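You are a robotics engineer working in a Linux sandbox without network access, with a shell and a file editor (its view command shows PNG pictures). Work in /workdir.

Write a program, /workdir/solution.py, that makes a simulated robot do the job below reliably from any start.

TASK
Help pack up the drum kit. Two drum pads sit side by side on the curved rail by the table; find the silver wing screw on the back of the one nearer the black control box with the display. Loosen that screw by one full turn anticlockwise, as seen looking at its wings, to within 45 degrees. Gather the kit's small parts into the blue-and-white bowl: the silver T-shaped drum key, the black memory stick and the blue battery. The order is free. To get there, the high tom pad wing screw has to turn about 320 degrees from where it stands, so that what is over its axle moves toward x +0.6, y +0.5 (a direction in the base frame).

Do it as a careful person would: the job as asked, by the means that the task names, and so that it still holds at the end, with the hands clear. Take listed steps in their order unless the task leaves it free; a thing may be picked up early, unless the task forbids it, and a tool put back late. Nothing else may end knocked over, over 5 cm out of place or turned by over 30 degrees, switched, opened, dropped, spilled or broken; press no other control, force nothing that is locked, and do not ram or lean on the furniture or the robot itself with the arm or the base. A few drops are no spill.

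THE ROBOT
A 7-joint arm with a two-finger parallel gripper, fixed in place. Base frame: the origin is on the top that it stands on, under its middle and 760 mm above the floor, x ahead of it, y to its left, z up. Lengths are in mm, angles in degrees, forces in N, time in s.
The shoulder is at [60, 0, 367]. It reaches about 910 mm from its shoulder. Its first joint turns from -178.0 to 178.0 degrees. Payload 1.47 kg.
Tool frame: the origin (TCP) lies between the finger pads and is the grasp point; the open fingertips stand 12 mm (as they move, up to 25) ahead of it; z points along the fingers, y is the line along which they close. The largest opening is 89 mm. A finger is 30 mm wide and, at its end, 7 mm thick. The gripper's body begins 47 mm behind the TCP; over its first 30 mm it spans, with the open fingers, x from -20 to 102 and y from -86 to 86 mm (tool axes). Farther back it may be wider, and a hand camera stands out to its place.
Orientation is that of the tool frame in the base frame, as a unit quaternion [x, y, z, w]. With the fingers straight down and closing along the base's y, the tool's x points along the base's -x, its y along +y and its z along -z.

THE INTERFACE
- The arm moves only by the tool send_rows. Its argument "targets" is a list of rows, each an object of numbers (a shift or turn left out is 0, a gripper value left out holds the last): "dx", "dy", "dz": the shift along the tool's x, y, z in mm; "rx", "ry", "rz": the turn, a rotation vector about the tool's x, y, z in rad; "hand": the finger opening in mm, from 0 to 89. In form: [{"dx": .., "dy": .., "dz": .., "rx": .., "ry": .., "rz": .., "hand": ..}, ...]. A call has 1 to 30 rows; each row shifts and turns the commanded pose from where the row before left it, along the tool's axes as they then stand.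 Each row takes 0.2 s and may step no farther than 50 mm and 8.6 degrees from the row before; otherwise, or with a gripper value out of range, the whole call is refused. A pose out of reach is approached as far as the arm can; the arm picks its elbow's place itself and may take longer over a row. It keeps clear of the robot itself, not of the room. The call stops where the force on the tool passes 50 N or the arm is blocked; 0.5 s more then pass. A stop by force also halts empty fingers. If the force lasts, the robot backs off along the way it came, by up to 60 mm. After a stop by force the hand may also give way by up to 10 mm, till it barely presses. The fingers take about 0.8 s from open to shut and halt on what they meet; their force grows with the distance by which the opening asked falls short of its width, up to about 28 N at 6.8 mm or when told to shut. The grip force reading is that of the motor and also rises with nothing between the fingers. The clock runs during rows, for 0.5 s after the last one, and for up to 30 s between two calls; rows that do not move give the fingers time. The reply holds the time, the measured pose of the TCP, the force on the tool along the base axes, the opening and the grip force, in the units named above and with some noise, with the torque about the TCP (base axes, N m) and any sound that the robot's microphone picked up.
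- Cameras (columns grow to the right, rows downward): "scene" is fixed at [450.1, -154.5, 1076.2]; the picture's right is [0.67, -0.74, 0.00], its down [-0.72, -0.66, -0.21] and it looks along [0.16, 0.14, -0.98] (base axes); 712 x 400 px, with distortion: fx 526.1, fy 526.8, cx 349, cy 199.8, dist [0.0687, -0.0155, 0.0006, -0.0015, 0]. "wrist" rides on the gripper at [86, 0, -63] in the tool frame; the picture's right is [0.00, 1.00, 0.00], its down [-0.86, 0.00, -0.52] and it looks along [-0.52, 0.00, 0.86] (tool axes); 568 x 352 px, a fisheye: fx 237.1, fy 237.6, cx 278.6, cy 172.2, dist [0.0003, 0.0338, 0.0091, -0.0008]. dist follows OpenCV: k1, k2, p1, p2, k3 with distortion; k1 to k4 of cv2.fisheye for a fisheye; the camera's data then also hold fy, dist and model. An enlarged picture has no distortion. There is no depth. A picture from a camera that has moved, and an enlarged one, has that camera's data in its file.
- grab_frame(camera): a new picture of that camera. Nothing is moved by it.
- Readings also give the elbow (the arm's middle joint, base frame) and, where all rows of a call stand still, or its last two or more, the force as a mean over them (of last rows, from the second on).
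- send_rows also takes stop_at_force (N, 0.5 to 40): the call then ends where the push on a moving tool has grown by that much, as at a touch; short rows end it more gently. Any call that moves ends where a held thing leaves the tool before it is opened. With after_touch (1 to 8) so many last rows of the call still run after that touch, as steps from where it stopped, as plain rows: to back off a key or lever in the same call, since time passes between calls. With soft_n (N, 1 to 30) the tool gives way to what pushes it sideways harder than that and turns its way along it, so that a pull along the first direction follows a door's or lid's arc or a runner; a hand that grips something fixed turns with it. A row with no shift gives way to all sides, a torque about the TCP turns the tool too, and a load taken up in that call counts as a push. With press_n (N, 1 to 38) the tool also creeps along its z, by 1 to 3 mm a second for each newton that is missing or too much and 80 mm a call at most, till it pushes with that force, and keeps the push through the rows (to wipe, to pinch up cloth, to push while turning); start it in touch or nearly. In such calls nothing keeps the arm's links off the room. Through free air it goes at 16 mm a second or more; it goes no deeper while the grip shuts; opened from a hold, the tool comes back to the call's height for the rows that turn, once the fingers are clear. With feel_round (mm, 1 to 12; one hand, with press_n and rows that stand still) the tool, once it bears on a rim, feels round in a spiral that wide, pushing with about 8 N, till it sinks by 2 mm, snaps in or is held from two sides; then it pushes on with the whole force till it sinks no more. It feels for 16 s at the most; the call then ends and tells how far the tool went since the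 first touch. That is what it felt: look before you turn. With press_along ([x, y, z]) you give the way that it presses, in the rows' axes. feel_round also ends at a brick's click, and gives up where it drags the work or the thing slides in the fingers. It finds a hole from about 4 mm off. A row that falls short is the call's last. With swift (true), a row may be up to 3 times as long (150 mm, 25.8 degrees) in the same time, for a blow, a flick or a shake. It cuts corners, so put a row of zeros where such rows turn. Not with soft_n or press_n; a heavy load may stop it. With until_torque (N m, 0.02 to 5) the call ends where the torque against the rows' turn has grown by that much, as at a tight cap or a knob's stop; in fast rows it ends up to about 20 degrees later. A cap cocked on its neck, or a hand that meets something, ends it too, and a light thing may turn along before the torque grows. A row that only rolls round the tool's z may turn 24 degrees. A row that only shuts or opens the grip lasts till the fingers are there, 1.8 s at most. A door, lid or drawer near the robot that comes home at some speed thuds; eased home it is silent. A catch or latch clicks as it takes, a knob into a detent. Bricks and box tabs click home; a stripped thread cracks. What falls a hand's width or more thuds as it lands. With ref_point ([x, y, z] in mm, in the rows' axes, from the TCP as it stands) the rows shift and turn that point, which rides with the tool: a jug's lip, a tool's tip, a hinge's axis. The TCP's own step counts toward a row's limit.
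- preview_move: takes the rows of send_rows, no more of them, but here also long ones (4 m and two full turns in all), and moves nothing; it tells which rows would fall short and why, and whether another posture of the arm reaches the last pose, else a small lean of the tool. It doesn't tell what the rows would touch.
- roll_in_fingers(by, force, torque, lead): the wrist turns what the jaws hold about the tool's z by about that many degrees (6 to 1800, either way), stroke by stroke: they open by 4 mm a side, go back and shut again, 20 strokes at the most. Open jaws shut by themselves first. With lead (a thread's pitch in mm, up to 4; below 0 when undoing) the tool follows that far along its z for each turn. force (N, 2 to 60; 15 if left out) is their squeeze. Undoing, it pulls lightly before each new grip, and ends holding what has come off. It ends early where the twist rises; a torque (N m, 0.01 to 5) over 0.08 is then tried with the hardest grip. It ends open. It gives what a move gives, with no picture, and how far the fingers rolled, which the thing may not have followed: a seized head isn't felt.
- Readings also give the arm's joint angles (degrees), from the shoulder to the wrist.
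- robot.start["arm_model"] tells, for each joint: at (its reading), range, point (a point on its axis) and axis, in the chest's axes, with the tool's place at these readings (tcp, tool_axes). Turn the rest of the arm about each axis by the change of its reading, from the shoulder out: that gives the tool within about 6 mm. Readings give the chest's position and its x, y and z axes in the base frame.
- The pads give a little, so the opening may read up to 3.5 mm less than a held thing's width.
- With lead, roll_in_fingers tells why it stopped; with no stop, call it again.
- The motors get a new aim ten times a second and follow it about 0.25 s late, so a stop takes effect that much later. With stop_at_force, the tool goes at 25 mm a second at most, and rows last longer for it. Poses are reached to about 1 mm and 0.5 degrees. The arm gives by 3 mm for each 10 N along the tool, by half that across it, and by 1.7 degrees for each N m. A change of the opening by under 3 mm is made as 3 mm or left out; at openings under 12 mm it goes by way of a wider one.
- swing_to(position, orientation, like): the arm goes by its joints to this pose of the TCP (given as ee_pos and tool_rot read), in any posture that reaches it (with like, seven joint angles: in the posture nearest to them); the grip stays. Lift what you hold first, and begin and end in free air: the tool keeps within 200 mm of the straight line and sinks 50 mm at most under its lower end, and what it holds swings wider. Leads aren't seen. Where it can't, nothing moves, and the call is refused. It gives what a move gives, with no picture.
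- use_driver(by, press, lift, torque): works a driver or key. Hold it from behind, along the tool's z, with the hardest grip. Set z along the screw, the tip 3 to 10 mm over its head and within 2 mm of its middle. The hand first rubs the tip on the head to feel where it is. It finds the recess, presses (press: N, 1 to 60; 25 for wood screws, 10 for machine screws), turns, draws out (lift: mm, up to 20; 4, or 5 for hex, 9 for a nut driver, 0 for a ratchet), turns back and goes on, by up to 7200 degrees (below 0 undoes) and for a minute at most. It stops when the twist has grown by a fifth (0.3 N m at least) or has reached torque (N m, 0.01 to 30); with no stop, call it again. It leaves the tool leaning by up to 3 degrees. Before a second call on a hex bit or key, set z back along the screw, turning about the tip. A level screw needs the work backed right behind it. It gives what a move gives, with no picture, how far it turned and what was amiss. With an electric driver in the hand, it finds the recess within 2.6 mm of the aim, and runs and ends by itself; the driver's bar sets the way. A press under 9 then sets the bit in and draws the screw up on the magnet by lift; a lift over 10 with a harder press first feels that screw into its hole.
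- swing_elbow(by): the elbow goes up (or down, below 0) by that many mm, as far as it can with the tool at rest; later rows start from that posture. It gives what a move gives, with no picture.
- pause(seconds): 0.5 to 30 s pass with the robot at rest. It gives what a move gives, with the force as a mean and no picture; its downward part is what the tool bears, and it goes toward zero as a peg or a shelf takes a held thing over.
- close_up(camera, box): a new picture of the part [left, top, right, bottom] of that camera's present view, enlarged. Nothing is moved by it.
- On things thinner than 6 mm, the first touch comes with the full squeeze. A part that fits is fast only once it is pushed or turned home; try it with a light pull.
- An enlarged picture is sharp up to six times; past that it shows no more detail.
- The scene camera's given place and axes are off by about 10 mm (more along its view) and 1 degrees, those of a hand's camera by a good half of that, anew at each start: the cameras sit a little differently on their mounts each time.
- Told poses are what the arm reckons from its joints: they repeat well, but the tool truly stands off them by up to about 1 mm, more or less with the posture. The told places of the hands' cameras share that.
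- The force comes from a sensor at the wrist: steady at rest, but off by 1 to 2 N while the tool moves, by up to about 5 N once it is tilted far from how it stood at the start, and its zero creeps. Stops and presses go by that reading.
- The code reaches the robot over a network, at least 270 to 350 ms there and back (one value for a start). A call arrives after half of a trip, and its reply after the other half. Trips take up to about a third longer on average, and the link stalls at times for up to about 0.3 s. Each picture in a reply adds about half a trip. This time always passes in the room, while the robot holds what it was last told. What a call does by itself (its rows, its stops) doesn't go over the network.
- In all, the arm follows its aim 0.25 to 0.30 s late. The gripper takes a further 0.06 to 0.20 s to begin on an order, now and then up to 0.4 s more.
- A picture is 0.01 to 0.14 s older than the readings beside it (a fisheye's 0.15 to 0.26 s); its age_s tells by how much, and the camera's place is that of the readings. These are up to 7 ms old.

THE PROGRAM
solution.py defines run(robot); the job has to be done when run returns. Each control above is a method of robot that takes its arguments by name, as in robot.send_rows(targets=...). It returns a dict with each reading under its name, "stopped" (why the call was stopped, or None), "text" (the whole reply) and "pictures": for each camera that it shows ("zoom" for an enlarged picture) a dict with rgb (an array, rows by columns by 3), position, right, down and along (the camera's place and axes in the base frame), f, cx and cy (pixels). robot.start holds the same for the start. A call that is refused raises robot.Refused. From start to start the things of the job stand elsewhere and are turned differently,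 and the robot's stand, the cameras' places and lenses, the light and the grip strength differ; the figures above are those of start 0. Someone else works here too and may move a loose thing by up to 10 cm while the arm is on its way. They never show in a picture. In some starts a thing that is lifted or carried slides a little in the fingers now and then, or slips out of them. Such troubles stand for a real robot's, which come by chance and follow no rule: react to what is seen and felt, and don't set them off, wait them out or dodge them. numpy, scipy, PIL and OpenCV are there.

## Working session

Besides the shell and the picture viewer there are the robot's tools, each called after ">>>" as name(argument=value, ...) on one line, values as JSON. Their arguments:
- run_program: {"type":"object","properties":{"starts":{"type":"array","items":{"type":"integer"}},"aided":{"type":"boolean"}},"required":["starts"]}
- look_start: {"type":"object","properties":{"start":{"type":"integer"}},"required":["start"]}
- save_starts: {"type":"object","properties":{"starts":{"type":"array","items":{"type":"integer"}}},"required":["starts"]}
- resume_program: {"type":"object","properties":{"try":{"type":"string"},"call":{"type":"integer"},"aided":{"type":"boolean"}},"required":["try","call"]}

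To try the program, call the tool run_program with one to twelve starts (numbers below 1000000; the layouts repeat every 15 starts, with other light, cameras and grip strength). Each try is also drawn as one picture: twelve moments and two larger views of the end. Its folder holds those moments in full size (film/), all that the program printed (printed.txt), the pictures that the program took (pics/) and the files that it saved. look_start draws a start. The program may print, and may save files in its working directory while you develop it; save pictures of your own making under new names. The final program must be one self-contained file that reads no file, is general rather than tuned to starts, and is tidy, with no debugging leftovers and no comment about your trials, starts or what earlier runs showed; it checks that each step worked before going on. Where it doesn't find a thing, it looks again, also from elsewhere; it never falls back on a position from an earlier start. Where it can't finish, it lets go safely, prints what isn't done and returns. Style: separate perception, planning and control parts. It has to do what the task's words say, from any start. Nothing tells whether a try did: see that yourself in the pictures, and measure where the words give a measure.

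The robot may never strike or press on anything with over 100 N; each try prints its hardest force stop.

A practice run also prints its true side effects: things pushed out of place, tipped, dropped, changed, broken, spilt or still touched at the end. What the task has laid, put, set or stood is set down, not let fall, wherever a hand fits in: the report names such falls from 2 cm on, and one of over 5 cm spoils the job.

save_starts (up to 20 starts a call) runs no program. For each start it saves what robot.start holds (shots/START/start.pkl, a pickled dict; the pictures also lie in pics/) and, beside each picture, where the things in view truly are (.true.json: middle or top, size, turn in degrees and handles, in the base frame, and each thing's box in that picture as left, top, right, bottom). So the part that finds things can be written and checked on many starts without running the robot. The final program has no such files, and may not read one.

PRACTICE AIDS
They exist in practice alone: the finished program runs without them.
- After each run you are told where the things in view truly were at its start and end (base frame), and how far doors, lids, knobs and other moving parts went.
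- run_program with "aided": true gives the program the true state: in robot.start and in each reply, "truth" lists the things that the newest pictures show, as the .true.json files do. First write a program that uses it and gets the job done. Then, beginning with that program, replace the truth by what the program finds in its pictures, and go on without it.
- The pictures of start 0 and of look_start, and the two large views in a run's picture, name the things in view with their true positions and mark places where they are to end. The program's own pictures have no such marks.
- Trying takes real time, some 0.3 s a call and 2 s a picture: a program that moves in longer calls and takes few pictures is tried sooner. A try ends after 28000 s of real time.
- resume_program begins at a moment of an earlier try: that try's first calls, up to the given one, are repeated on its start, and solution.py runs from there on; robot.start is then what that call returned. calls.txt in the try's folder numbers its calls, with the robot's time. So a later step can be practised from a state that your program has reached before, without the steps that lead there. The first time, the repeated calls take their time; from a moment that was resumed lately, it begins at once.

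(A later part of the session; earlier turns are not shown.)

>>> run_program(starts=[1026,1027,1028,1029,1030,1031,1032,1034,1035,1036,1037,1038])

```text
start 1026: the program ran to its end; ended at 412 s after 221 calls; force stops 0; side effects: none; picture: runs/010_start1026/film.png
truly, at the start (base frame, mm): high tom pad wing screw middle [772.0, -231.0, 159.0], turned to -40.0 degrees (shut -1080.0, open 375.0); drum key middle [720.0, 50.0, 8.0], turned -10.0 degrees; small patterned bowl middle [651.0, 269.0, 18.0], turned -92.0 degrees; memory stick middle [760.0, 233.0, 5.0], turned 0.0 degrees; aa battery middle [669.0, 136.0, 10.0], turned -5.0 degrees; teal mug middle [282.0, 216.0, 43.0], turned -33.0 degrees; banana bunch middle [191.0, 523.0, 115.0], turned 5.0 degrees; mandarin middle [219.0, 464.0, 33.0], turned -24.0 degrees; mandarin middle [232.0, 512.0, 42.0], turned -17.0 degrees; grapefruit middle [147.0, 458.0, 65.0], turned 2.0 degrees; linen mat middle [221.0, 280.0, 1.0], its own corners [[207.0, 102.0, 1.0], [394.0, 276.0, 1.0], [246.0, 446.0, 3.0], [53.0, 265.0, 1.0]], 100% lying open; manual cover middle [474.0, 499.0, 11.0], turned to -0.0 degrees (shut 0.0, open 178.0); instruction manual middle [474.0, 499.0, 6.0], turned -176.0 degrees; lozenge box lid middle [279.0, 617.0, 67.0], turned to 138.0 degrees (shut 0.0, open 150.0)
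truly, at the end (base frame, mm): high tom pad wing screw middle [772.0, -231.0, 159.0], turned to -377.7 degrees (shut -1080.0, open 375.0); drum key middle [656.0, 274.0, 10.0], turned -61.0 degrees; small patterned bowl middle [652.0, 272.0, 18.0], turned -89.0 degrees; memory stick middle [647.0, 286.0, 18.0], turned -63.0 degrees; aa battery middle [660.0, 260.0, 19.0], turned 26.0 degrees; pouch flap middle [419.0, 82.0, 17.0], turned to 21.9 degrees (shut 0.0, open 150.0); pouch leather middle [486.0, 57.0, 6.0], turned to -0.1 degrees (shut -70.0, open 70.0); pouch leather middle [528.0, 29.0, 6.0], turned to -0.0 degrees (shut -70.0, open 70.0); leather tool pouch middle [423.0, 74.0, 8.0], turned 0.0 degrees; d string tuning peg middle [840.0, -176.0, 295.0], turned to -0.0 degrees (shut 0.0, open 360.0); pouch leather middle [569.0, 6.0, 6.0], turned to 0.0 degrees (shut -70.0, open 70.0); bamboo placemat middle [583.0, 40.0, 1.0], turned 0.0 degrees; pouch leather middle [608.0, -19.0, 6.0], turned to -0.0 degrees (shut -70.0, open 70.0)
truly, parts that move: high tom pad wing screw turns from -1080 (shut) to 375 (open) degrees: -40 at the start, -377.7 to -40 on the way, -377.7 at the end; manual cover turns from 0 (shut) to 178 (open) degrees: -0 at the start, -0 to -0 on the way, -0 at the end; lozenge box lid turns from 0 (shut) to 150 (open) degrees: 138 at the start, 138 to 138 on the way, 138 at the end; pouch flap turns from 0 (shut) to 150 (open) degrees: 22 at the start, 21.9 to 22 on the way, 21.9 at the end; pouch leather turns from -70 (shut) to 70 (open) degrees: -0.1 at the start, -0.1 to -0.1 on the way, -0.1 at the end; pouch leather turns from -70 (shut) to 70 (open) degrees: -0 at the start, -0 to -0 on the way, -0 at the end; d string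 tuning peg turns from 0 (shut) to 360 (open) degrees: -0 at the start, -0 to -0 on the way, -0 at the end; pouch leather turns from -70 (shut) to 70 (open) degrees: 0 at the start, 0 to 0 on the way, 0 at the end
The wing screw was loosened by 338 degrees.
The drum key lies in the bowl.
The memory stick lies in the bowl.
The battery lies in the bowl.

start 1027: the program ran to its end; ended at 442 s after 240 calls; force stops 0; side effects: none; picture: runs/010_start1027/film.png
truly, at the start (base frame, mm): high tom pad wing screw middle [722.0, -231.0, 159.0], turned to -40.0 degrees (shut -1080.0, open 375.0); drum key middle [520.0, 95.0, 8.0], turned -83.0 degrees; small patterned bowl middle [564.0, 257.0, 18.0], turned 12.0 degrees; memory stick middle [710.0, 233.0, 5.0], turned 0.0 degrees; aa battery middle [612.0, -28.0, 10.0], turned -38.0 degrees; pouch flap middle [369.0, 82.0, 17.0], turned to 22.0 degrees (shut 0.0, open 150.0); leather tool pouch middle [373.0, 74.0, 8.0], turned 0.0 degrees; teal mug middle [232.0, 216.0, 43.0], turned -33.0 degrees; pouch leather middle [436.0, 57.0, 6.0], turned to -0.1 degrees (shut -70.0, open 70.0); pouch leather middle [478.0, 29.0, 6.0], turned to -0.0 degrees (shut -70.0, open 70.0); bamboo placemat middle [533.0, 40.0, 1.0], turned 0.0 degrees; pouch leather middle [519.0, 6.0, 6.0], turned to 0.0 degrees (shut -70.0, open 70.0)
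truly, at the end (base frame, mm): high tom pad wing screw middle [722.0, -231.0, 159.0], turned to -378.0 degrees (shut -1080.0, open 375.0); drum key middle [567.0, 262.0, 10.0], turned -61.0 degrees; small patterned bowl middle [564.0, 260.0, 18.0], turned 14.0 degrees; memory stick middle [561.0, 274.0, 18.0], turned -61.0 degrees; aa battery middle [572.0, 247.0, 19.0], turned 28.0 degrees; d string tuning peg middle [790.0, -176.0, 295.0], turned to -0.0 degrees (shut 0.0, open 360.0); a string tuning peg middle [801.0, -196.0, 268.0], turned to -0.0 degrees (shut 0.0, open 360.0); pouch leather middle [478.0, 29.0, 6.0], turned to -0.0 degrees (shut -70.0, open 70.0); pouch leather middle [519.0, 6.0, 6.0], turned to 0.0 degrees (shut -70.0, open 70.0); pouch leather middle [436.0, 57.0, 6.0], turned to -0.1 degrees (shut -70.0, open 70.0); pouch flap middle [369.0, 82.0, 17.0], turned to 21.9 degrees (shut 0.0, open 150.0); pouch leather middle [558.0, -19.0, 6.0], turned to -0.0 degrees (shut -70.0, open 70.0); bamboo placemat middle [533.0, 40.0, 1.0], turned 0.0 degrees; leather tool pouch middle [373.0, 74.0, 8.0], turned 0.0 degrees; low e string tuning peg middle [808.0, -218.0, 241.0], turned to -0.0 degrees (shut 0.0, open 360.0)
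truly, parts that move: high tom pad wing screw turns from -1080 (shut) to 375 (open) degrees: -40 at the start, -378 to -40 on the way, -378 at the end; pouch flap turns from 0 (shut) to 150 (open) degrees: 22 at the start, 21.9 to 22 on the way, 21.9 at the end; pouch leather turns from -70 (shut) to 70 (open) degrees: -0.1 at the start, -0.1 to -0.1 on the way, -0.1 at the end; pouch leather turns from -70 (shut) to 70 (open) degrees: -0 at the start, -0 to -0 on the way, -0 at the end; pouch leather turns from -70 (shut) to 70 (open) degrees: 0 at the start, 0 to 0 on the way, 0 at the end; d string tuning peg turns from 0 (shut) to 360 (open) degrees: -0 at the start, -0 to -0 on the way, -0 at the end; a string tuning peg turns from 0 (shut) to 360 (open) degrees: -0 at the start, -0 to -0 on the way, -0 at the end; pouch leather turns from -70 (shut) to 70 (open) degrees: -0 at the start, -0 to -0 on the way, -0 at the end
The wing screw was loosened by 337 degrees.
The drum key lies in the bowl.
The memory stick lies in the bowl.
The battery lies in the bowl.

start 1028: the program ran to its end; ended at 412 s after 221 calls; force stops 0; side effects: none; picture: runs/010_start1028/film.png
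truly, at the start (base frame, mm): high tom pad wing screw middle [722.0, -281.0, 159.0], turned to -40.0 degrees (shut -1080.0, open 375.0); drum key middle [574.0, 79.0, 8.0], turned 62.0 degrees; small patterned bowl middle [530.0, 217.0, 18.0], turned -175.0 degrees; memory stick middle [710.0, 183.0, 5.0], turned 0.0 degrees; aa battery middle [666.0, -17.0, 10.0], turned -6.0 degrees; d string tuning peg middle [790.0, -226.0, 295.0], turned to -0.0 degrees (shut 0.0, open 360.0)
truly, at the end (base frame, mm): high tom pad wing screw middle [722.0, -281.0, 159.0], turned to -377.7 degrees (shut -1080.0, open 375.0); drum key middle [526.0, 216.0, 9.0], turned 116.0 degrees; small patterned bowl middle [530.0, 218.0, 18.0], turned -176.0 degrees; memory stick middle [528.0, 234.0, 18.0], turned -64.0 degrees; aa battery middle [534.0, 206.0, 19.0], turned 27.0 degrees; d string tuning peg middle [790.0, -226.0, 295.0], turned to -0.0 degrees (shut 0.0, open 360.0); pouch leather middle [478.0, -21.0, 6.0], turned to -0.0 degrees (shut -70.0, open 70.0); pouch leather middle [436.0, 7.0, 6.0], turned to -0.1 degrees (shut -70.0, open 70.0); pouch flap middle [369.0, 32.0, 17.0], turned to 21.9 degrees (shut 0.0, open 150.0); pouch leather middle [519.0, -44.0, 6.0], turned to 0.0 degrees (shut -70.0, open 70.0); bamboo placemat middle [533.0, -10.0, 1.0], turned 0.0 degrees; leather tool pouch middle [373.0, 24.0, 8.0], turned 0.0 degrees; pouch leather middle [558.0, -69.0, 6.0], turned to -0.0 degrees (shut -70.0, open 70.0); a string tuning peg middle [801.0, -246.0, 268.0], turned to -0.0 degrees (shut 0.0, open 360.0)
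truly, parts that move: high tom pad wing screw turns from -1080 (shut) to 375 (open) degrees: -40 at the start, -377.7 to -39.9 on the way, -377.7 at the end; d string tuning peg turns from 0 (shut) to 360 (open) degrees: -0 at the start, -0 to -0 on the way, -0 at the end; pouch leather turns from -70 (shut) to 70 (open) degrees: -0 at the start, -0 to -0 on the way, -0 at the end; pouch leather turns from -70 (shut) to 70 (open) degrees: -0.1 at the start, -0.1 to -0.1 on the way, -0.1 at the end; pouch flap turns from 0 (shut) to 150 (open) degrees: 22 at the start, 21.9 to 22 on the way, 21.9 at the end; pouch leather turns from -70 (shut) to 70 (open) degrees: 0 at the start, 0 to 0 on the way, 0 at the end; pouch leather turns from -70 (shut) to 70 (open) degrees: -0 at the start, -0 to -0 on the way, -0 at the end; a string tuning peg turns from 0 (shut) to 360 (open) degrees: -0 at the start, -0 to -0 on the way, -0 at the end
The wing screw was loosened by 337 degrees.
The drum key lies in the bowl.
The memory stick lies in the bowl.
The battery lies in the bowl.

start 1029: the program ran to its end; ended at 423 s after 219 calls; force stops 0; side effects: none; picture: runs/010_start1029/film.png
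truly, at the start (base frame, mm): high tom pad wing screw middle [722.0, -231.0, 159.0], turned to -40.0 degrees (shut -1080.0, open 375.0); drum key middle [644.0, 27.0, 8.0], turned 161.0 degrees; small patterned bowl middle [457.0, 252.0, 18.0], turned -74.0 degrees; memory stick middle [710.0, 233.0, 5.0], turned 0.0 degrees; aa battery middle [488.0, 96.0, 10.0], turned 177.0 degrees; pouch flap middle [369.0, 82.0, 17.0], turned to 22.0 degrees (shut 0.0, open 150.0); teal mug middle [232.0, 216.0, 43.0], turned -33.0 degrees
truly, at the end (base frame, mm): high tom pad wing screw middle [722.0, -231.0, 159.0], turned to -378.0 degrees (shut -1080.0, open 375.0); drum key middle [454.0, 251.0, 9.0], turned 124.0 degrees; small patterned bowl middle [457.0, 253.0, 18.0], turned -73.0 degrees; memory stick middle [450.0, 265.0, 18.0], turned -58.0 degrees; aa battery middle [465.0, 241.0, 19.0], turned -151.0 degrees; d string tuning peg middle [790.0, -176.0, 295.0], turned to -0.0 degrees (shut 0.0, open 360.0); a string tuning peg middle [801.0, -196.0, 268.0], turned to -0.0 degrees (shut 0.0, open 360.0); pouch leather middle [478.0, 29.0, 6.0], turned to -0.0 degrees (shut -70.0, open 70.0); pouch leather middle [519.0, 6.0, 6.0], turned to 0.0 degrees (shut -70.0, open 70.0); pouch leather middle [436.0, 57.0, 6.0], turned to -0.1 degrees (shut -70.0, open 70.0); pouch flap middle [369.0, 82.0, 17.0], turned to 21.9 degrees (shut 0.0, open 150.0); pouch leather middle [558.0, -20.0, 6.0], turned to -0.0 degrees (shut -70.0, open 70.0); bamboo placemat middle [533.0, 40.0, 1.0], turned 0.0 degrees; leather tool pouch middle [373.0, 74.0, 8.0], turned 0.0 degrees; low e string tuning peg middle [808.0, -218.0, 241.0], turned to -0.0 degrees (shut 0.0, open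 360.0)
truly, parts that move: high tom pad wing screw turns from -1080 (shut) to 375 (open) degrees: -40 at the start, -378 to -40 on the way, -378 at the end; pouch flap turns from 0 (shut) to 150 (open) degrees: 22 at the start, 21.9 to 22 on the way, 21.9 at the end; d string tuning peg turns from 0 (shut) to 360 (open) degrees: -0 at the start, -0 to -0 on the way, -0 at the end; a string tuning peg turns from 0 (shut) to 360 (open) degrees: -0 at the start, -0 to -0 on the way, -0 at the end; pouch leather turns from -70 (shut) to 70 (open) degrees: -0 at the start, -0 to -0 on the way, -0 at the end; pouch leather turns from -70 (shut) to 70 (open) degrees: 0 at the start, 0 to 0 on the way, 0 at the end; pouch leather turns from -70 (shut) to 70 (open) degrees: -0.1 at the start, -0.1 to -0.1 on the way, -0.1 at the end; pouch leather turns from -70 (shut) to 70 (open) degrees: -0 at the start, -0 to -0 on the way, -0 at the end
The wing screw was loosened by 338 degrees.
The drum key lies in the bowl.
The memory stick lies in the bowl.
The battery lies in the bowl.

start 1030: the program ran to its end; ended at 458 s after 242 calls; force stops 0; side effects: none; picture: runs/010_start1030/film.png
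truly, at the start (base frame, mm): high tom pad wing screw middle [772.0, -231.0, 159.0], turned to -40.0 degrees (shut -1080.0, open 375.0); drum key middle [768.0, 11.0, 8.0], turned -6.0 degrees; small patterned bowl middle [538.0, 250.0, 18.0], turned -151.0 degrees; memory stick middle [760.0, 233.0, 5.0], turned 0.0 degrees; aa battery middle [718.0, 90.0, 10.0], turned -71.0 degrees; d string tuning peg middle [840.0, -176.0, 295.0], turned to -0.0 degrees (shut 0.0, open 360.0)
truly, at the end (base frame, mm): high tom pad wing screw middle [772.0, -231.0, 159.0], turned to -377.7 degrees (shut -1080.0, open 375.0); drum key middle [542.0, 253.0, 9.0], turned -62.0 degrees; small patterned bowl middle [538.0, 252.0, 18.0], turned -151.0 degrees; memory stick middle [533.0, 265.0, 17.0], turned -62.0 degrees; aa battery middle [545.0, 241.0, 19.0], turned 27.0 degrees; pouch flap middle [419.0, 82.0, 17.0], turned to 21.9 degrees (shut 0.0, open 150.0); pouch leather middle [486.0, 57.0, 6.0], turned to -0.1 degrees (shut -70.0, open 70.0); pouch leather middle [528.0, 29.0, 6.0], turned to -0.0 degrees (shut -70.0, open 70.0); leather tool pouch middle [423.0, 74.0, 8.0], turned 0.0 degrees; d string tuning peg middle [840.0, -176.0, 295.0], turned to -0.0 degrees (shut 0.0, open 360.0); pouch leather middle [569.0, 6.0, 6.0], turned to 0.0 degrees (shut -70.0, open 70.0); bamboo placemat middle [583.0, 40.0, 1.0], turned 0.0 degrees; pouch leather middle [608.0, -19.0, 6.0], turned to -0.0 degrees (shut -70.0, open 70.0)
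truly, parts that move: high tom pad wing screw turns from -1080 (shut) to 375 (open) degrees: -40 at the start, -377.7 to -39.9 on the way, -377.7 at the end; d string tuning peg turns from 0 (shut) to 360 (open) degrees: -0 at the start, -0 to -0 on the way, -0 at the end; pouch flap turns from 0 (shut) to 150 (open) degrees: 22 at the start, 21.9 to 22 on the way, 21.9 at the end; pouch leather turns from -70 (shut) to 70 (open) degrees: -0.1 at the start, -0.1 to -0.1 on the way, -0.1 at the end; pouch leather turns from -70 (shut) to 70 (open) degrees: -0 at the start, -0 to -0 on the way, -0 at the end; pouch leather turns from -70 (shut) to 70 (open) degrees: 0 at the start, 0 to 0 on the way, 0 at the end; pouch leather turns from -70 (shut) to 70 (open) degrees: -0 at the start, -0 to -0 on the way, -0 at the end; high tom pad sensitivity knob turns from 0 (shut) to 270 (open) degrees: 135 at the start, 135 to 135 on the way, 135 at the end
The wing screw was loosened by 337 degrees.
The drum key lies in the bowl.
The memory stick lies in the bowl.
The battery lies in the bowl.

start 1031: the program ran to its end; ended at 458 s after 240 calls; force stops 0; side effects: none; picture: runs/010_start1031/film.png
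truly, at the start (base frame, mm): high tom pad wing screw middle [722.0, -231.0, 159.0], turned to -40.0 degrees (shut -1080.0, open 375.0); drum key middle [544.0, 119.0, 8.0], turned 98.0 degrees; small patterned bowl middle [564.0, 257.0, 18.0], turned 12.0 degrees; memory stick middle [710.0, 233.0, 5.0], turned 0.0 degrees; aa battery middle [634.0, 75.0, 10.0], turned 23.0 degrees; pouch leather middle [436.0, 57.0, 6.0], turned to -0.1 degrees (shut -70.0, open 70.0); pouch leather middle [478.0, 29.0, 6.0], turned to -0.0 degrees (shut -70.0, open 70.0); pouch flap middle [369.0, 82.0, 17.0], turned to 22.0 degrees (shut 0.0, open 150.0); pouch leather middle [519.0, 6.0, 6.0], turned to 0.0 degrees (shut -70.0, open 70.0); bamboo placemat middle [533.0, 40.0, 1.0], turned 0.0 degrees; leather tool pouch middle [373.0, 74.0, 8.0], turned 0.0 degrees; pouch leather middle [558.0, -20.0, 6.0], turned to -0.0 degrees (shut -70.0, open 70.0); d string tuning peg middle [790.0, -176.0, 295.0], turned to -0.0 degrees (shut 0.0, open 360.0); a string tuning peg middle [801.0, -196.0, 268.0], turned to -0.0 degrees (shut 0.0, open 360.0); teal mug middle [232.0, 216.0, 43.0], turned -33.0 degrees
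truly, at the end (base frame, mm): high tom pad wing screw middle [722.0, -231.0, 159.0], turned to -378.0 degrees (shut -1080.0, open 375.0); drum key middle [560.0, 255.0, 10.0], turned 118.0 degrees; small patterned bowl middle [564.0, 257.0, 18.0], turned 12.0 degrees; memory stick middle [560.0, 270.0, 18.0], turned -63.0 degrees; aa battery middle [572.0, 245.0, 19.0], turned 23.0 degrees; d string tuning peg middle [790.0, -176.0, 295.0], turned to -0.0 degrees (shut 0.0, open 360.0); a string tuning peg middle [801.0, -196.0, 268.0], turned to -0.0 degrees (shut 0.0, open 360.0); pouch leather middle [478.0, 29.0, 6.0], turned to -0.0 degrees (shut -70.0, open 70.0); pouch leather middle [519.0, 6.0, 6.0], turned to 0.0 degrees (shut -70.0, open 70.0); pouch leather middle [436.0, 57.0, 6.0], turned to -0.1 degrees (shut -70.0, open 70.0); pouch leather middle [558.0, -19.0, 6.0], turned to -0.0 degrees (shut -70.0, open 70.0); pouch flap middle [369.0, 82.0, 17.0], turned to 21.9 degrees (shut 0.0, open 150.0); bamboo placemat middle [533.0, 40.0, 1.0], turned 0.0 degrees; leather tool pouch middle [373.0, 74.0, 8.0], turned 0.0 degrees; low e string tuning peg middle [808.0, -218.0, 241.0], turned to -0.0 degrees (shut 0.0, open 360.0)
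truly, parts that move: high tom pad wing screw turns from -1080 (shut) to 375 (open) degrees: -40 at the start, -378 to -40 on the way, -378 at the end; pouch leather turns from -70 (shut) to 70 (open) degrees: -0.1 at the start, -0.1 to -0.1 on the way, -0.1 at the end; pouch leather turns from -70 (shut) to 70 (open) degrees: -0 at the start, -0 to -0 on the way, -0 at the end; pouch flap turns from 0 (shut) to 150 (open) degrees: 22 at the start, 21.9 to 22 on the way, 21.9 at the end; pouch leather turns from -70 (shut) to 70 (open) degrees: 0 at the start, 0 to 0 on the way, 0 at the end; pouch leather turns from -70 (shut) to 70 (open) degrees: -0 at the start, -0 to -0 on the way, -0 at the end; d string tuning peg turns from 0 (shut) to 360 (open) degrees: -0 at the start, -0 to -0 on the way, -0 at the end; a string tuning peg turns from 0 (shut) to 360 (open) degrees: -0 at the start, -0 to -0 on the way, -0 at the end
The wing screw was loosened by 338 degrees.
The drum key lies in the bowl.
The memory stick lies in the bowl.
The battery lies in the bowl.

start 1032: the program ran to its end; ended at 409 s after 221 calls; force stops 0; side effects: none; picture: runs/010_start1032/film.png
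truly, at the start (base frame, mm): high tom pad wing screw middle [772.0, -231.0, 159.0], turned to -40.0 degrees (shut -1080.0, open 375.0); drum key middle [530.0, 92.0, 8.0], turned -110.0 degrees; small patterned bowl middle [485.0, 255.0, 18.0], turned 3.0 degrees; memory stick middle [760.0, 233.0, 5.0], turned 0.0 degrees; aa battery middle [591.0, 95.0, 10.0], turned 80.0 degrees
truly, at the end (base frame, mm): high tom pad wing screw middle [772.0, -231.0, 159.0], turned to -378.5 degrees (shut -1080.0, open 375.0); drum key middle [489.0, 257.0, 9.0], turned -58.0 degrees; small patterned bowl middle [485.0, 255.0, 18.0], turned 3.0 degrees; memory stick middle [482.0, 269.0, 18.0], turned -59.0 degrees; aa battery middle [493.0, 245.0, 19.0], turned 32.0 degrees; pouch flap middle [419.0, 82.0, 17.0], turned to 21.9 degrees (shut 0.0, open 150.0); pouch leather middle [486.0, 57.0, 6.0], turned to -0.1 degrees (shut -70.0, open 70.0); pouch leather middle [528.0, 29.0, 6.0], turned to -0.0 degrees (shut -70.0, open 70.0); leather tool pouch middle [423.0, 74.0, 8.0], turned 0.0 degrees; d string tuning peg middle [840.0, -176.0, 295.0], turned to -0.0 degrees (shut 0.0, open 360.0); pouch leather middle [569.0, 6.0, 6.0], turned to 0.0 degrees (shut -70.0, open 70.0); bamboo placemat middle [583.0, 40.0, 1.0], turned 0.0 degrees; pouch leather middle [608.0, -19.0, 6.0], turned to -0.0 degrees (shut -70.0, open 70.0)
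truly, parts that move: high tom pad wing screw turns from -1080 (shut) to 375 (open) degrees: -40 at the start, -378.5 to -40 on the way, -378.5 at the end; pouch flap turns from 0 (shut) to 150 (open) degrees: 22 at the start, 21.9 to 22 on the way, 21.9 at the end; pouch leather turns from -70 (shut) to 70 (open) degrees: -0.1 at the start, -0.1 to -0.1 on the way, -0.1 at the end; pouch leather turns from -70 (shut) to 70 (open) degrees: -0 at the start, -0 to -0 on the way, -0 at the end; d string tuning peg turns from 0 (shut) to 360 (open) degrees: -0 at the start, -0 to -0 on the way, -0 at the end; pouch leather turns from -70 (shut) to 70 (open) degrees: 0 at the start, 0 to 0 on the way, 0 at the end; pouch leather turns from -70 (shut) to 70 (open) degrees: -0 at the start, -0 to -0 on the way, -0 at the end; high tom pad sensitivity knob turns from 0 (shut) to 270 (open) degrees: 135 at the start, 135 to 135 on the way, 135 at the end
The wing screw was loosened by 338 degrees.
The drum key lies in the bowl.
The memory stick lies in the bowl.
The battery lies in the bowl.

start 1034: the program ran to its end; ended at 452 s after 240 calls; force stops 0; side effects: none; picture: runs/010_start1034/film.png
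truly, at the start (base frame, mm): high tom pad wing screw middle [772.0, -231.0, 159.0], turned to -40.0 degrees (shut -1080.0, open 375.0); drum key middle [628.0, 68.0, 8.0], turned 97.0 degrees; small patterned bowl middle [614.0, 257.0, 18.0], turned 12.0 degrees; memory stick middle [760.0, 233.0, 5.0], turned 0.0 degrees; aa battery middle [693.0, 106.0, 10.0], turned 126.0 degrees; teal mug middle [282.0, 216.0, 43.0], turned -33.0 degrees; pouch flap middle [419.0, 82.0, 17.0], turned to 22.0 degrees (shut 0.0, open 150.0); leather tool pouch middle [423.0, 74.0, 8.0], turned 0.0 degrees
truly, at the end (base frame, mm): high tom pad wing screw middle [772.0, -231.0, 159.0], turned to -377.9 degrees (shut -1080.0, open 375.0); drum key middle [610.0, 256.0, 10.0], turned 116.0 degrees; small patterned bowl middle [613.0, 258.0, 18.0], turned 11.0 degrees; memory stick middle [610.0, 271.0, 17.0], turned -65.0 degrees; aa battery middle [617.0, 245.0, 19.0], turned -155.0 degrees; pouch flap middle [419.0, 82.0, 17.0], turned to 21.9 degrees (shut 0.0, open 150.0); pouch leather middle [486.0, 57.0, 6.0], turned to -0.1 degrees (shut -70.0, open 70.0); pouch leather middle [528.0, 29.0, 6.0], turned to -0.0 degrees (shut -70.0, open 70.0); leather tool pouch middle [423.0, 74.0, 8.0], turned 0.0 degrees; d string tuning peg middle [840.0, -176.0, 295.0], turned to -0.0 degrees (shut 0.0, open 360.0); pouch leather middle [569.0, 6.0, 6.0], turned to 0.0 degrees (shut -70.0, open 70.0); bamboo placemat middle [583.0, 40.0, 1.0], turned 0.0 degrees; pouch leather middle [608.0, -19.0, 6.0], turned to -0.0 degrees (shut -70.0, open 70.0)
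truly, parts that move: high tom pad wing screw turns from -1080 (shut) to 375 (open) degrees: -40 at the start, -377.9 to -40 on the way, -377.9 at the end; pouch flap turns from 0 (shut) to 150 (open) degrees: 22 at the start, 21.9 to 22 on the way, 21.9 at the end; pouch leather turns from -70 (shut) to 70 (open) degrees: -0.1 at the start, -0.1 to -0.1 on the way, -0.1 at the end; pouch leather turns from -70 (shut) to 70 (open) degrees: -0 at the start, -0 to -0 on the way, -0 at the end; d string tuning peg turns from 0 (shut) to 360 (open) degrees: -0 at the start, -0 to -0 on the way, -0 at the end; pouch leather turns from -70 (shut) to 70 (open) degrees: 0 at the start, 0 to 0 on the way, 0 at the end; pouch leather turns from -70 (shut) to 70 (open) degrees: -0 at the start, -0 to -0 on the way, -0 at the end; high tom pad sensitivity knob turns from 0 (shut) to 270 (open) degrees: 135 at the start, 135 to 135 on the way, 135 at the end
The wing screw was loosened by 338 degrees.
The drum key lies in the bowl.
The memory stick lies in the bowl.
The battery lies in the bowl.

start 1035: the program ran to its end; ended at 424 s after 224 calls; force stops 0; side effects: none; picture: runs/010_start1035/film.png
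truly, at the start (base frame, mm): high tom pad wing screw middle [772.0, -281.0, 159.0], turned to -40.0 degrees (shut -1080.0, open 375.0); drum key middle [590.0, 16.0, 8.0], turned 89.0 degrees; small patterned bowl middle [614.0, 207.0, 18.0], turned 12.0 degrees; memory stick middle [760.0, 183.0, 5.0], turned 0.0 degrees; aa battery middle [628.0, 76.0, 10.0], turned 165.0 degrees
truly, at the end (base frame, mm): high tom pad wing screw middle [772.0, -281.0, 159.0], turned to -378.2 degrees (shut -1080.0, open 375.0); drum key middle [612.0, 207.0, 10.0], turned 110.0 degrees; small patterned bowl middle [614.0, 208.0, 18.0], turned 12.0 degrees; memory stick middle [612.0, 223.0, 18.0], turned -69.0 degrees; aa battery middle [618.0, 196.0, 19.0], turned -160.0 degrees; pouch flap middle [419.0, 32.0, 17.0], turned to 21.9 degrees (shut 0.0, open 150.0); pouch leather middle [486.0, 7.0, 6.0], turned to -0.1 degrees (shut -70.0, open 70.0); leather tool pouch middle [423.0, 24.0, 8.0], turned 0.0 degrees; pouch leather middle [528.0, -21.0, 6.0], turned to -0.0 degrees (shut -70.0, open 70.0); pouch leather middle [569.0, -44.0, 6.0], turned to 0.0 degrees (shut -70.0, open 70.0); bamboo placemat middle [583.0, -10.0, 1.0], turned 0.0 degrees
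truly, parts that move: high tom pad wing screw turns from -1080 (shut) to 375 (open) degrees: -40 at the start, -378.2 to -40 on the way, -378.2 at the end; pouch flap turns from 0 (shut) to 150 (open) degrees: 22 at the start, 21.9 to 22 on the way, 21.9 at the end; pouch leather turns from -70 (shut) to 70 (open) degrees: -0.1 at the start, -0.1 to -0.1 on the way, -0.1 at the end; pouch leather turns from -70 (shut) to 70 (open) degrees: -0 at the start, -0 to -0 on the way, -0 at the end; pouch leather turns from -70 (shut) to 70 (open) degrees: 0 at the start, 0 to 0 on the way, 0 at the end; pouch leather turns from -70 (shut) to 70 (open) degrees: -0 at the start, -0 to -0 on the way, -0 at the end; d string tuning peg turns from 0 (shut) to 360 (open) degrees: -0 at the start, -0 to -0 on the way, -0 at the end; a string tuning peg turns from 0 (shut) to 360 (open) degrees: -0 at the start, -0 to -0 on the way, -0 at the end
The wing screw was loosened by 338 degrees.
The drum key lies in the bowl.
The memory stick lies in the bowl.
The battery lies in the bowl.

start 1036: the program ran to its end; ended at 430 s after 231 calls; force stops 0; side effects: none; picture: runs/010_start1036/film.png
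truly, at the start (base frame, mm): high tom pad wing screw middle [722.0, -231.0, 159.0], turned to -40.0 degrees (shut -1080.0, open 375.0); drum key middle [497.0, 135.0, 8.0], turned -48.0 degrees; small patterned bowl middle [564.0, 257.0, 18.0], turned 12.0 degrees; memory stick middle [710.0, 233.0, 5.0], turned 0.0 degrees; aa battery middle [526.0, 65.0, 10.0], turned 178.0 degrees; banana bunch middle [141.0, 523.0, 115.0], turned 5.0 degrees; teal mug middle [232.0, 216.0, 43.0], turned -33.0 degrees
truly, at the end (base frame, mm): high tom pad wing screw middle [722.0, -231.0, 159.0], turned to -377.9 degrees (shut -1080.0, open 375.0); drum key middle [567.0, 262.0, 10.0], turned -61.0 degrees; small patterned bowl middle [563.0, 259.0, 18.0], turned 14.0 degrees; memory stick middle [558.0, 273.0, 18.0], turned -63.0 degrees; aa battery middle [571.0, 249.0, 19.0], turned 28.0 degrees; d string tuning peg middle [790.0, -176.0, 295.0], turned to -0.0 degrees (shut 0.0, open 360.0); a string tuning peg middle [801.0, -196.0, 268.0], turned to -0.0 degrees (shut 0.0, open 360.0); pouch leather middle [478.0, 29.0, 6.0], turned to -0.0 degrees (shut -70.0, open 70.0); pouch leather middle [519.0, 6.0, 6.0], turned to 0.0 degrees (shut -70.0, open 70.0); pouch leather middle [436.0, 57.0, 6.0], turned to -0.1 degrees (shut -70.0, open 70.0); pouch flap middle [369.0, 82.0, 17.0], turned to 21.9 degrees (shut 0.0, open 150.0); pouch leather middle [558.0, -19.0, 6.0], turned to -0.0 degrees (shut -70.0, open 70.0); bamboo placemat middle [533.0, 40.0, 1.0], turned 0.0 degrees; leather tool pouch middle [373.0, 74.0, 8.0], turned 0.0 degrees; low e string tuning peg middle [808.0, -218.0, 241.0], turned to -0.0 degrees (shut 0.0, open 360.0)
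truly, parts that move: high tom pad wing screw turns from -1080 (shut) to 375 (open) degrees: -40 at the start, -377.9 to -39.9 on the way, -377.9 at the end; d string tuning peg turns from 0 (shut) to 360 (open) degrees: -0 at the start, -0 to -0 on the way, -0 at the end; a string tuning peg turns from 0 (shut) to 360 (open) degrees: -0 at the start, -0 to -0 on the way, -0 at the end; pouch leather turns from -70 (shut) to 70 (open) degrees: -0 at the start, -0 to -0 on the way, -0 at the end; pouch leather turns from -70 (shut) to 70 (open) degrees: 0 at the start, 0 to 0 on the way, 0 at the end; pouch leather turns from -70 (shut) to 70 (open) degrees: -0.1 at the start, -0.1 to -0.1 on the way, -0.1 at the end; pouch flap turns from 0 (shut) to 150 (open) degrees: 22 at the start, 21.9 to 22 on the way, 21.9 at the end; pouch leather turns from -70 (shut) to 70 (open) degrees: -0 at the start, -0 to -0 on the way, -0 at the end
The wing screw was loosened by 338 degrees.
The drum key lies in the bowl.
The memory stick lies in the bowl.
The battery lies in the bowl.

start 1037: the program ran to its end; ended at 406 s after 219 calls; force stops 0; side effects: none; picture: runs/010_start1037/film.png
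truly, at the start (base frame, mm): high tom pad wing screw middle [722.0, -231.0, 159.0], turned to -40.0 degrees (shut -1080.0, open 375.0); drum key middle [697.0, 112.0, 8.0], turned 52.0 degrees; small patterned bowl middle [490.0, 248.0, 18.0], turned -101.0 degrees; memory stick middle [710.0, 233.0, 5.0], turned 0.0 degrees; aa battery middle [622.0, 50.0, 10.0], turned 155.0 degrees; pouch flap middle [369.0, 82.0, 17.0], turned to 22.0 degrees (shut 0.0, open 150.0); teal mug middle [232.0, 216.0, 43.0], turned -33.0 degrees; leather tool pouch middle [373.0, 74.0, 8.0], turned 0.0 degrees; pouch leather middle [436.0, 57.0, 6.0], turned to -0.1 degrees (shut -70.0, open 70.0); pouch leather middle [478.0, 29.0, 6.0], turned to -0.0 degrees (shut -70.0, open 70.0); bamboo placemat middle [533.0, 40.0, 1.0], turned 0.0 degrees; pouch leather middle [519.0, 6.0, 6.0], turned to 0.0 degrees (shut -70.0, open 70.0)
truly, at the end (base frame, mm): high tom pad wing screw middle [722.0, -231.0, 159.0], turned to -378.1 degrees (shut -1080.0, open 375.0); drum key middle [488.0, 246.0, 10.0], turned 120.0 degrees; small patterned bowl middle [490.0, 248.0, 18.0], turned -100.0 degrees; memory stick middle [485.0, 261.0, 18.0], turned -61.0 degrees; aa battery middle [497.0, 236.0, 19.0], turned -152.0 degrees; d string tuning peg middle [790.0, -176.0, 295.0], turned to -0.0 degrees (shut 0.0, open 360.0); a string tuning peg middle [801.0, -196.0, 268.0], turned to -0.0 degrees (shut 0.0, open 360.0); pouch leather middle [478.0, 29.0, 6.0], turned to -0.0 degrees (shut -70.0, open 70.0); pouch leather middle [519.0, 6.0, 6.0], turned to 0.0 degrees (shut -70.0, open 70.0); pouch leather middle [436.0, 57.0, 6.0], turned to -0.1 degrees (shut -70.0, open 70.0);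 pouch flap middle [369.0, 82.0, 17.0], turned to 21.9 degrees (shut 0.0, open 150.0); pouch leather middle [558.0, -19.0, 6.0], turned to -0.0 degrees (shut -70.0, open 70.0); bamboo placemat middle [533.0, 40.0, 1.0], turned 0.0 degrees; leather tool pouch middle [373.0, 74.0, 8.0], turned 0.0 degrees; low e string tuning peg middle [808.0, -218.0, 241.0], turned to -0.0 degrees (shut 0.0, open 360.0)
truly, parts that move: high tom pad wing screw turns from -1080 (shut) to 375 (open) degrees: -40 at the start, -378.1 to -40 on the way, -378.1 at the end; pouch flap turns from 0 (shut) to 150 (open) degrees: 22 at the start, 21.9 to 22 on the way, 21.9 at the end; pouch leather turns from -70 (shut) to 70 (open) degrees: -0.1 at the start, -0.1 to -0.1 on the way, -0.1 at the end; pouch leather turns from -70 (shut) to 70 (open) degrees: -0 at the start, -0 to -0 on the way, -0 at the end; pouch leather turns from -70 (shut) to 70 (open) degrees: 0 at the start, 0 to 0 on the way, 0 at the end; d string tuning peg turns from 0 (shut) to 360 (open) degrees: -0 at the start, -0 to -0 on the way, -0 at the end; a string tuning peg turns from 0 (shut) to 360 (open) degrees: -0 at the start, -0 to -0 on the way, -0 at the end; pouch leather turns from -70 (shut) to 70 (open) degrees: -0 at the start, -0 to -0 on the way, -0 at the end
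The wing screw was loosened by 337 degrees.
The drum key lies in the bowl.
The memory stick lies in the bowl.
The battery lies in the bowl.

start 1038: the program ran to its end; ended at 419 s after 222 calls; force stops 0; side effects: none; picture: runs/010_start1038/film.png
truly, at the start (base frame, mm): high tom pad wing screw middle [772.0, -281.0, 159.0], turned to -40.0 degrees (shut -1080.0, open 375.0); drum key middle [720.0, 87.0, 8.0], turned -7.0 degrees; small patterned bowl middle [575.0, 200.0, 18.0], turned -90.0 degrees; memory stick middle [760.0, 183.0, 5.0], turned 0.0 degrees; aa battery middle [520.0, 90.0, 10.0], turned 143.0 degrees; d string tuning peg middle [840.0, -226.0, 295.0], turned to -0.0 degrees (shut 0.0, open 360.0); pouch leather middle [528.0, -21.0, 6.0], turned to -0.0 degrees (shut -70.0, open 70.0); pouch leather middle [569.0, -44.0, 6.0], turned to 0.0 degrees (shut -70.0, open 70.0); pouch leather middle [486.0, 7.0, 6.0], turned to -0.1 degrees (shut -70.0, open 70.0); pouch flap middle [419.0, 32.0, 17.0], turned to 22.0 degrees (shut 0.0, open 150.0); pouch leather middle [608.0, -70.0, 6.0], turned to -0.0 degrees (shut -70.0, open 70.0); a string tuning peg middle [851.0, -246.0, 268.0], turned to -0.0 degrees (shut 0.0, open 360.0); leather tool pouch middle [423.0, 24.0, 8.0], turned 0.0 degrees; bamboo placemat middle [583.0, -10.0, 1.0], turned 0.0 degrees; low e string tuning peg middle [858.0, -268.0, 241.0], turned to -0.0 degrees (shut 0.0, open 360.0); high tom pad tension screw middle [740.0, -368.0, 144.0], turned to 0.0 degrees (shut 0.0, open 360.0)
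truly, at the end (base frame, mm): high tom pad wing screw middle [772.0, -281.0, 159.0], turned to -378.2 degrees (shut -1080.0, open 375.0); drum key middle [579.0, 201.0, 10.0], turned -69.0 degrees; small patterned bowl middle [575.0, 200.0, 18.0], turned -90.0 degrees; memory stick middle [573.0, 213.0, 18.0], turned -69.0 degrees; aa battery middle [580.0, 185.0, 19.0], turned -158.0 degrees; pouch flap middle [419.0, 32.0, 17.0], turned to 21.9 degrees (shut 0.0, open 150.0); pouch leather middle [486.0, 7.0, 6.0], turned to -0.1 degrees (shut -70.0, open 70.0); leather tool pouch middle [423.0, 24.0, 8.0], turned 0.0 degrees; pouch leather middle [528.0, -21.0, 6.0], turned to -0.0 degrees (shut -70.0, open 70.0); pouch leather middle [569.0, -44.0, 6.0], turned to 0.0 degrees (shut -70.0, open 70.0); bamboo placemat middle [583.0, -10.0, 1.0], turned 0.0 degrees
truly, parts that move: high tom pad wing screw turns from -1080 (shut) to 375 (open) degrees: -40 at the start, -378.2 to -40 on the way, -378.2 at the end; d string tuning peg turns from 0 (shut) to 360 (open) degrees: -0 at the start, -0 to -0 on the way, -0 at the end; pouch leather turns from -70 (shut) to 70 (open) degrees: -0 at the start, -0 to -0 on the way, -0 at the end; pouch leather turns from -70 (shut) to 70 (open) degrees: 0 at the start, 0 to 0 on the way, 0 at the end; pouch leather turns from -70 (shut) to 70 (open) degrees: -0.1 at the start, -0.1 to -0.1 on the way, -0.1 at the end; pouch flap turns from 0 (shut) to 150 (open) degrees: 22 at the start, 21.9 to 22 on the way, 21.9 at the end; pouch leather turns from -70 (shut) to 70 (open) degrees: -0 at the start, -0 to -0 on the way, -0 at the end; a string tuning peg turns from 0 (shut) to 360 (open) degrees: -0 at the start, -0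 to -0 on the way, -0 at the end
The wing screw was loosened by 338 degrees.
The drum key lies in the bowl.
The memory stick lies in the bowl.
The battery lies in the bowl.
```

```bash
cd /workdir; grep "SOUND\|LOST\|TROUBLE\|STOPPED\|REFUSED\|gripped 0.0" runs/010*/log.txt | cut -c1-200; echo; grep -h "fmax" runs/010*/log.txt | tr '\n' ';'; echo; grep -h "stroke" runs/010*/log.txt | awk '{print $(NF-1)}' | sort -n | head -5 | tr '\n' ' '; echo; grep -h "over bowl" runs/0{09,10}*/log.txt | awk '{print $(NF-1)}' | sort -n | head -5| tr '\n' ' '; echo; for s in 1035 1036 1038; do echo == $s; grep -h "spot\|hover\|level\|gripped\|hints\|bowl \[" runs/010_start$s/log.txt | cut -c1-150; done
```

```text
runs/010_start1027/log.txt: 246.8 gripped 0.00 22.30 [ 0.7  0.2 -0.3]
runs/010_start1030/log.txt: 360.4 gripped 0.00 19.40 [ 0.   0.  -0.2]
runs/010_start1031/log.txt: 258.6 gripped 0.00 20.30 [-0.3 -0.3 -0.4]
runs/010_start1034/log.txt: 253.6 gripped 0.00 21.40 [-0.2  0.2 -0.4]

 411.4 fmax 4.80 cpu 51.71; 442.1 fmax 4.43 cpu 57.92; 411.9 fmax 3.67 cpu 51.34; 422.5 fmax 4.71 cpu 51.53; 457.7 fmax 4.77 cpu 55.30; 458.2 fmax 3.91 cpu 57.32; 408.8 fmax 4.46 cpu 51.49; 452.0 fmax 3.28 cpu 55.88; 423.4 fmax 4.10 cpu 51.64; 429.8 fmax 4.14 cpu 55.03; 405.7 fmax 4.14 cpu 52.03; 419.1 fmax 4.63 cpu 52.16;
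0.30 0.31 0.31 0.32 0.34 
0.47 0.48 0.51 0.52 0.53 
== 1035
 217.5 bowl [615.  207.5  36. ] 0.70
 217.5 hints drum key [(([590.,  15.]), 0.62)]
 217.5 hints memory stick [(([758., 181.]), 0.68)]
 217.5 hints battery [(([628.,  77.]), 0.71)]
 238.1 spot drum key [(([589.9,  14.7]), 179, 0.64), (([609.9, -71.9]), 236, 0.23), (([530.7, -20.5]), 238, 0.21), (([623.2,  13.8]), -1, 0.2)]
 238.1 grasp Hold(spot=(9, 0), closing=90, width=10, cost=0.0) 26 [580.91  14.85  25.  ] [ 0.  0. -1.] [ 1.   -0.02  0.  ]
 244.9 hover [(([0.2, 0.1]), -1, 0.63), (([33.9, -0.9]), -180, 0.22), (([-29.1, -13.6]), -124, 0.12), (([ -5.3, -29.2]), -120, 0.1)]
 254.7 level 2.60 True [-0.2 -0.2  0.4] [1.5, 41.2, 0.1, 114.0, -0.4, 25.1, 3.2]
 259.0 gripped 10.40 27.60 [-0.1 -0.1  0. ]
 264.6 over bowl [1. 0. 0.] 0.63 10.40
 289.1 spot memory stick [(([761. , 180.9]), 90, 0.53)]
 289.1 grasp Hold(spot=(-9, 0), closing=90, width=18, cost=0.0) 34 [759.49 189.88  26.35] [ 0.07 -0.   -1.  ] [0. 1. 0.]
 296.0 hover [(([-0.6,  1.8]), -180, 0.63), (([-0.2, 13.3]), -181, 0.26)]
 306.0 level -0.25 True [ 0.  -0.7  0.9] [10.3, 80.4, 13.9, 39.5, -17.4, 57.6, -69.1]
 310.3 gripped 18.40 28.10 [ 0.  -0.5  0.1]
 316.1 over bowl [2. 1. 0.] 0.59 18.40
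 338.8 spot battery [(([627.,  74.]), 165, 0.7), (([606.5,  80. ]), 164, 0.21)]
 338.8 grasp Hold(spot=(0, 0), closing=90, width=14.4, cost=0.0) 30.40 [627.04  74.05  24.85] [ 0.  0. -1.] [ 0.96 -0.27  0.  ]
 344.5 hover [(([-3.4,  1. ]), 0, 0.65), (([-28.4,   8.2]), -1, 0.19)]
 354.3 level 2.15 True [-0.1 -0.9  0.8] [12.8, 47.7, -5.6, 101.1, 7.9, 31.6, 17.6]
 358.5 gripped 14.50 28.40 [-0.4 -0.6  0.4]
 363.6 over bowl [1. 0. 0.] 0.64 14.50
 399.6 bowl [613.75 207.5   36.  ] 0.69
 399.6 hints drum key []
 399.6 hints memory stick []
 399.6 hints battery []
== 1036
 216.1 bowl [562.5 257.5  36. ] 0.72
 216.1 hints drum key [(([496., 135.]), 0.65), (([721., 224.]), 0.32)]
 216.1 hints memory stick [(([708., 233.]), 0.71)]
 216.1 hints battery [(([524.,  66.]), 0.71)]
 236.6 spot drum key [(([496.3, 135.6]), 42, 0.63), (([471.5, 113.6]), 221, 0.23), (([582.9, 182.8]), 274, 0.23), (([387.4,  95.8]), 230, 0.23)]
 236.6 grasp Hold(spot=(9, 0), closing=90, width=10, cost=0.0) 26 [503.07 141.54  25.  ] [ 0.  0. -1.] [0.75 0.66 0.  ]
 243.1 hover [(([ 0.7, -0. ]), 0, 0.56), (([-24. , -22.2]), 180, 0.23)]
 252.6 level 2.70 True [-0.2  0.3  0.2] [10.1, 35.3, 6.2, 126.8, -11.6, 18.3, -15.2]
 256.7 gripped 10.50 27.70 [-0.3  0.1  0. ]
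 261.9 over bowl [1. 0. 0.] 0.61 10.50
 286.3 spot memory stick [(([709.8, 231.9]), 90, 0.58)]
 286.3 grasp Hold(spot=(-9, 0), closing=90, width=18, cost=0.0) 34 [709.76 240.86  24.73] [ 0.  0. -1.] [0. 1. 0.]
 293.4 hover [(([0. , 1.5]), -180, 0.67), (([ 0. , 13.2]), -180, 0.27)]
 303.2 level -0.23 True [-0.7  0.1  0.8] [13.1, 72.5, 14.1, 54.1, -16.6, 55.0, -63.0]
 307.2 gripped 18.00 27.50 [-0.6  0.   0.5]
 312.9 over bowl [1. 1. 0.] 0.55 18.00
 336.1 spot battery [(([524.2,  63.8]), -3, 0.71), (([498.3,  65.6]), -5, 0.14)]
 336.1 grasp Hold(spot=(0, 0), closing=90, width=14.4, cost=0.0) 30.40 [524.21  63.83  24.85] [ 0.  0. -1.] [ 1.   -0.05  0.  ]
 341.3 hover []
 346.5 spot battery [(([487.6, 127. ]), 5, 0.74), (([497.9, 127.9]), 6, 0.38)]
 351.2 spot battery [(([488., 127.]), 6, 0.74), (([488., 127.]), 6, 0.63)]
 351.2 grasp Hold(spot=(0, 0), closing=90, width=14.4, cost=0.0) 30.40 [488.02 126.97  24.85] [ 0.  0. -1.] [0.99 0.1  0.  ]
 356.5 hover [(([-2.3, -0.3]), 0, 0.7), (([-2.3, -0.3]), 0, 0.47)]
 365.7 level 2.95 True [-0.4 -0.1  0.7] [23.2, 33.4, -5.3, 131.0, 9.2, 16.1, 3.8]
 369.8 gripped 14.30 28.10 [-0.4  0.   0.3]
 375.6 over bowl [-1.  0.  0.] 0.65 14.30
 411.3 bowl [561.25 260.    36.  ] 0.72
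 411.3 hints drum key []
 411.3 hints memory stick []
 411.3 hints battery []
== 1038
 218.0 bowl [573.75 198.75  36.  ] 0.70
 218.0 hints drum key [(([720.,  86.]), 0.64), (([440.,  40.]), 0.32)]
 218.0 hints memory stick [(([757., 181.]), 0.7)]
 218.0 hints battery [(([519.,  89.]), 0.71)]
 238.7 spot drum key [(([719.5,  87.1]), 83, 0.64), (([770.3, 167.2]), 90, 0.27), (([742.8, 187.6]), 180, 0.25), (([715.4,  54.2]), 263, 0.22)]
 238.7 grasp Hold(spot=(9, 0), closing=90, width=10, cost=0.0) 26 [720.51  96.07  25.  ] [ 0.  0. -1.] [0.12 0.99 0.  ]
 246.2 hover [(([ 0.2, -0.5]), -1, 0.52), (([ -2.4, -33.6]), 182, 0.25), (([-27.2, -29.8]), 180, 0.15)]
 255.5 level 2.90 True [-0.3 -0.2  0.5] [-2.0, 65.6, 16.2, 67.5, -19.5, 49.4, -65.7]
 260.1 gripped 10.50 28.10 [-0.4 -0.3 -0.2]
 265.5 over bowl [2. 1. 0.] 0.60 10.50
 290.2 spot memory stick [(([759.3, 181.4]), 90, 0.54)]
 290.2 grasp Hold(spot=(-9, 0), closing=90, width=18, cost=0.0) 34 [757.8  190.44  26.35] [ 0.07 -0.   -1.  ] [0. 1. 0.]
 297.3 hover [(([0. , 0.6]), -180, 0.65), (([ 0., 12.]), -180, 0.28)]
 307.1 level -0.05 True [-0.5 -0.1  0.6] [9.9, 78.5, 13.8, 43.0, -17.4, 56.2, -68.2]
 311.2 gripped 18.30 27.80 [-0.6  0.3  0.1]
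 316.9 over bowl [1. 1. 0.] 0.48 18.30
 340.0 spot battery [(([518. ,  88.2]), 143, 0.75), (([500.9, 101.1]), 144, 0.28)]
 340.0 grasp Hold(spot=(0, 0), closing=90, width=14.4, cost=0.0) 30.40 [517.99  88.25  24.85] [ 0.  0. -1.] [ 0.79 -0.61  0.  ]
 346.0 hover [(([-3.1,  2.6]), 0, 0.67), (([-20.2,  15.7]), 0, 0.25)]
 355.2 level 2.65 True [-0.5 -0.1  0.5] [26.8, 36.5, -13.4, 125.9, 24.1, 20.1, 30.6]
 359.2 gripped 14.40 27.60 [-0.2 -0.3  0.3]
 364.6 over bowl [-1.  0.  0.] 0.60 14.40
 400.1 bowl [573.75 198.75  36.  ] 0.70
 400.1 hints drum key []
 400.1 hints memory stick []
 400.1 hints battery []
```

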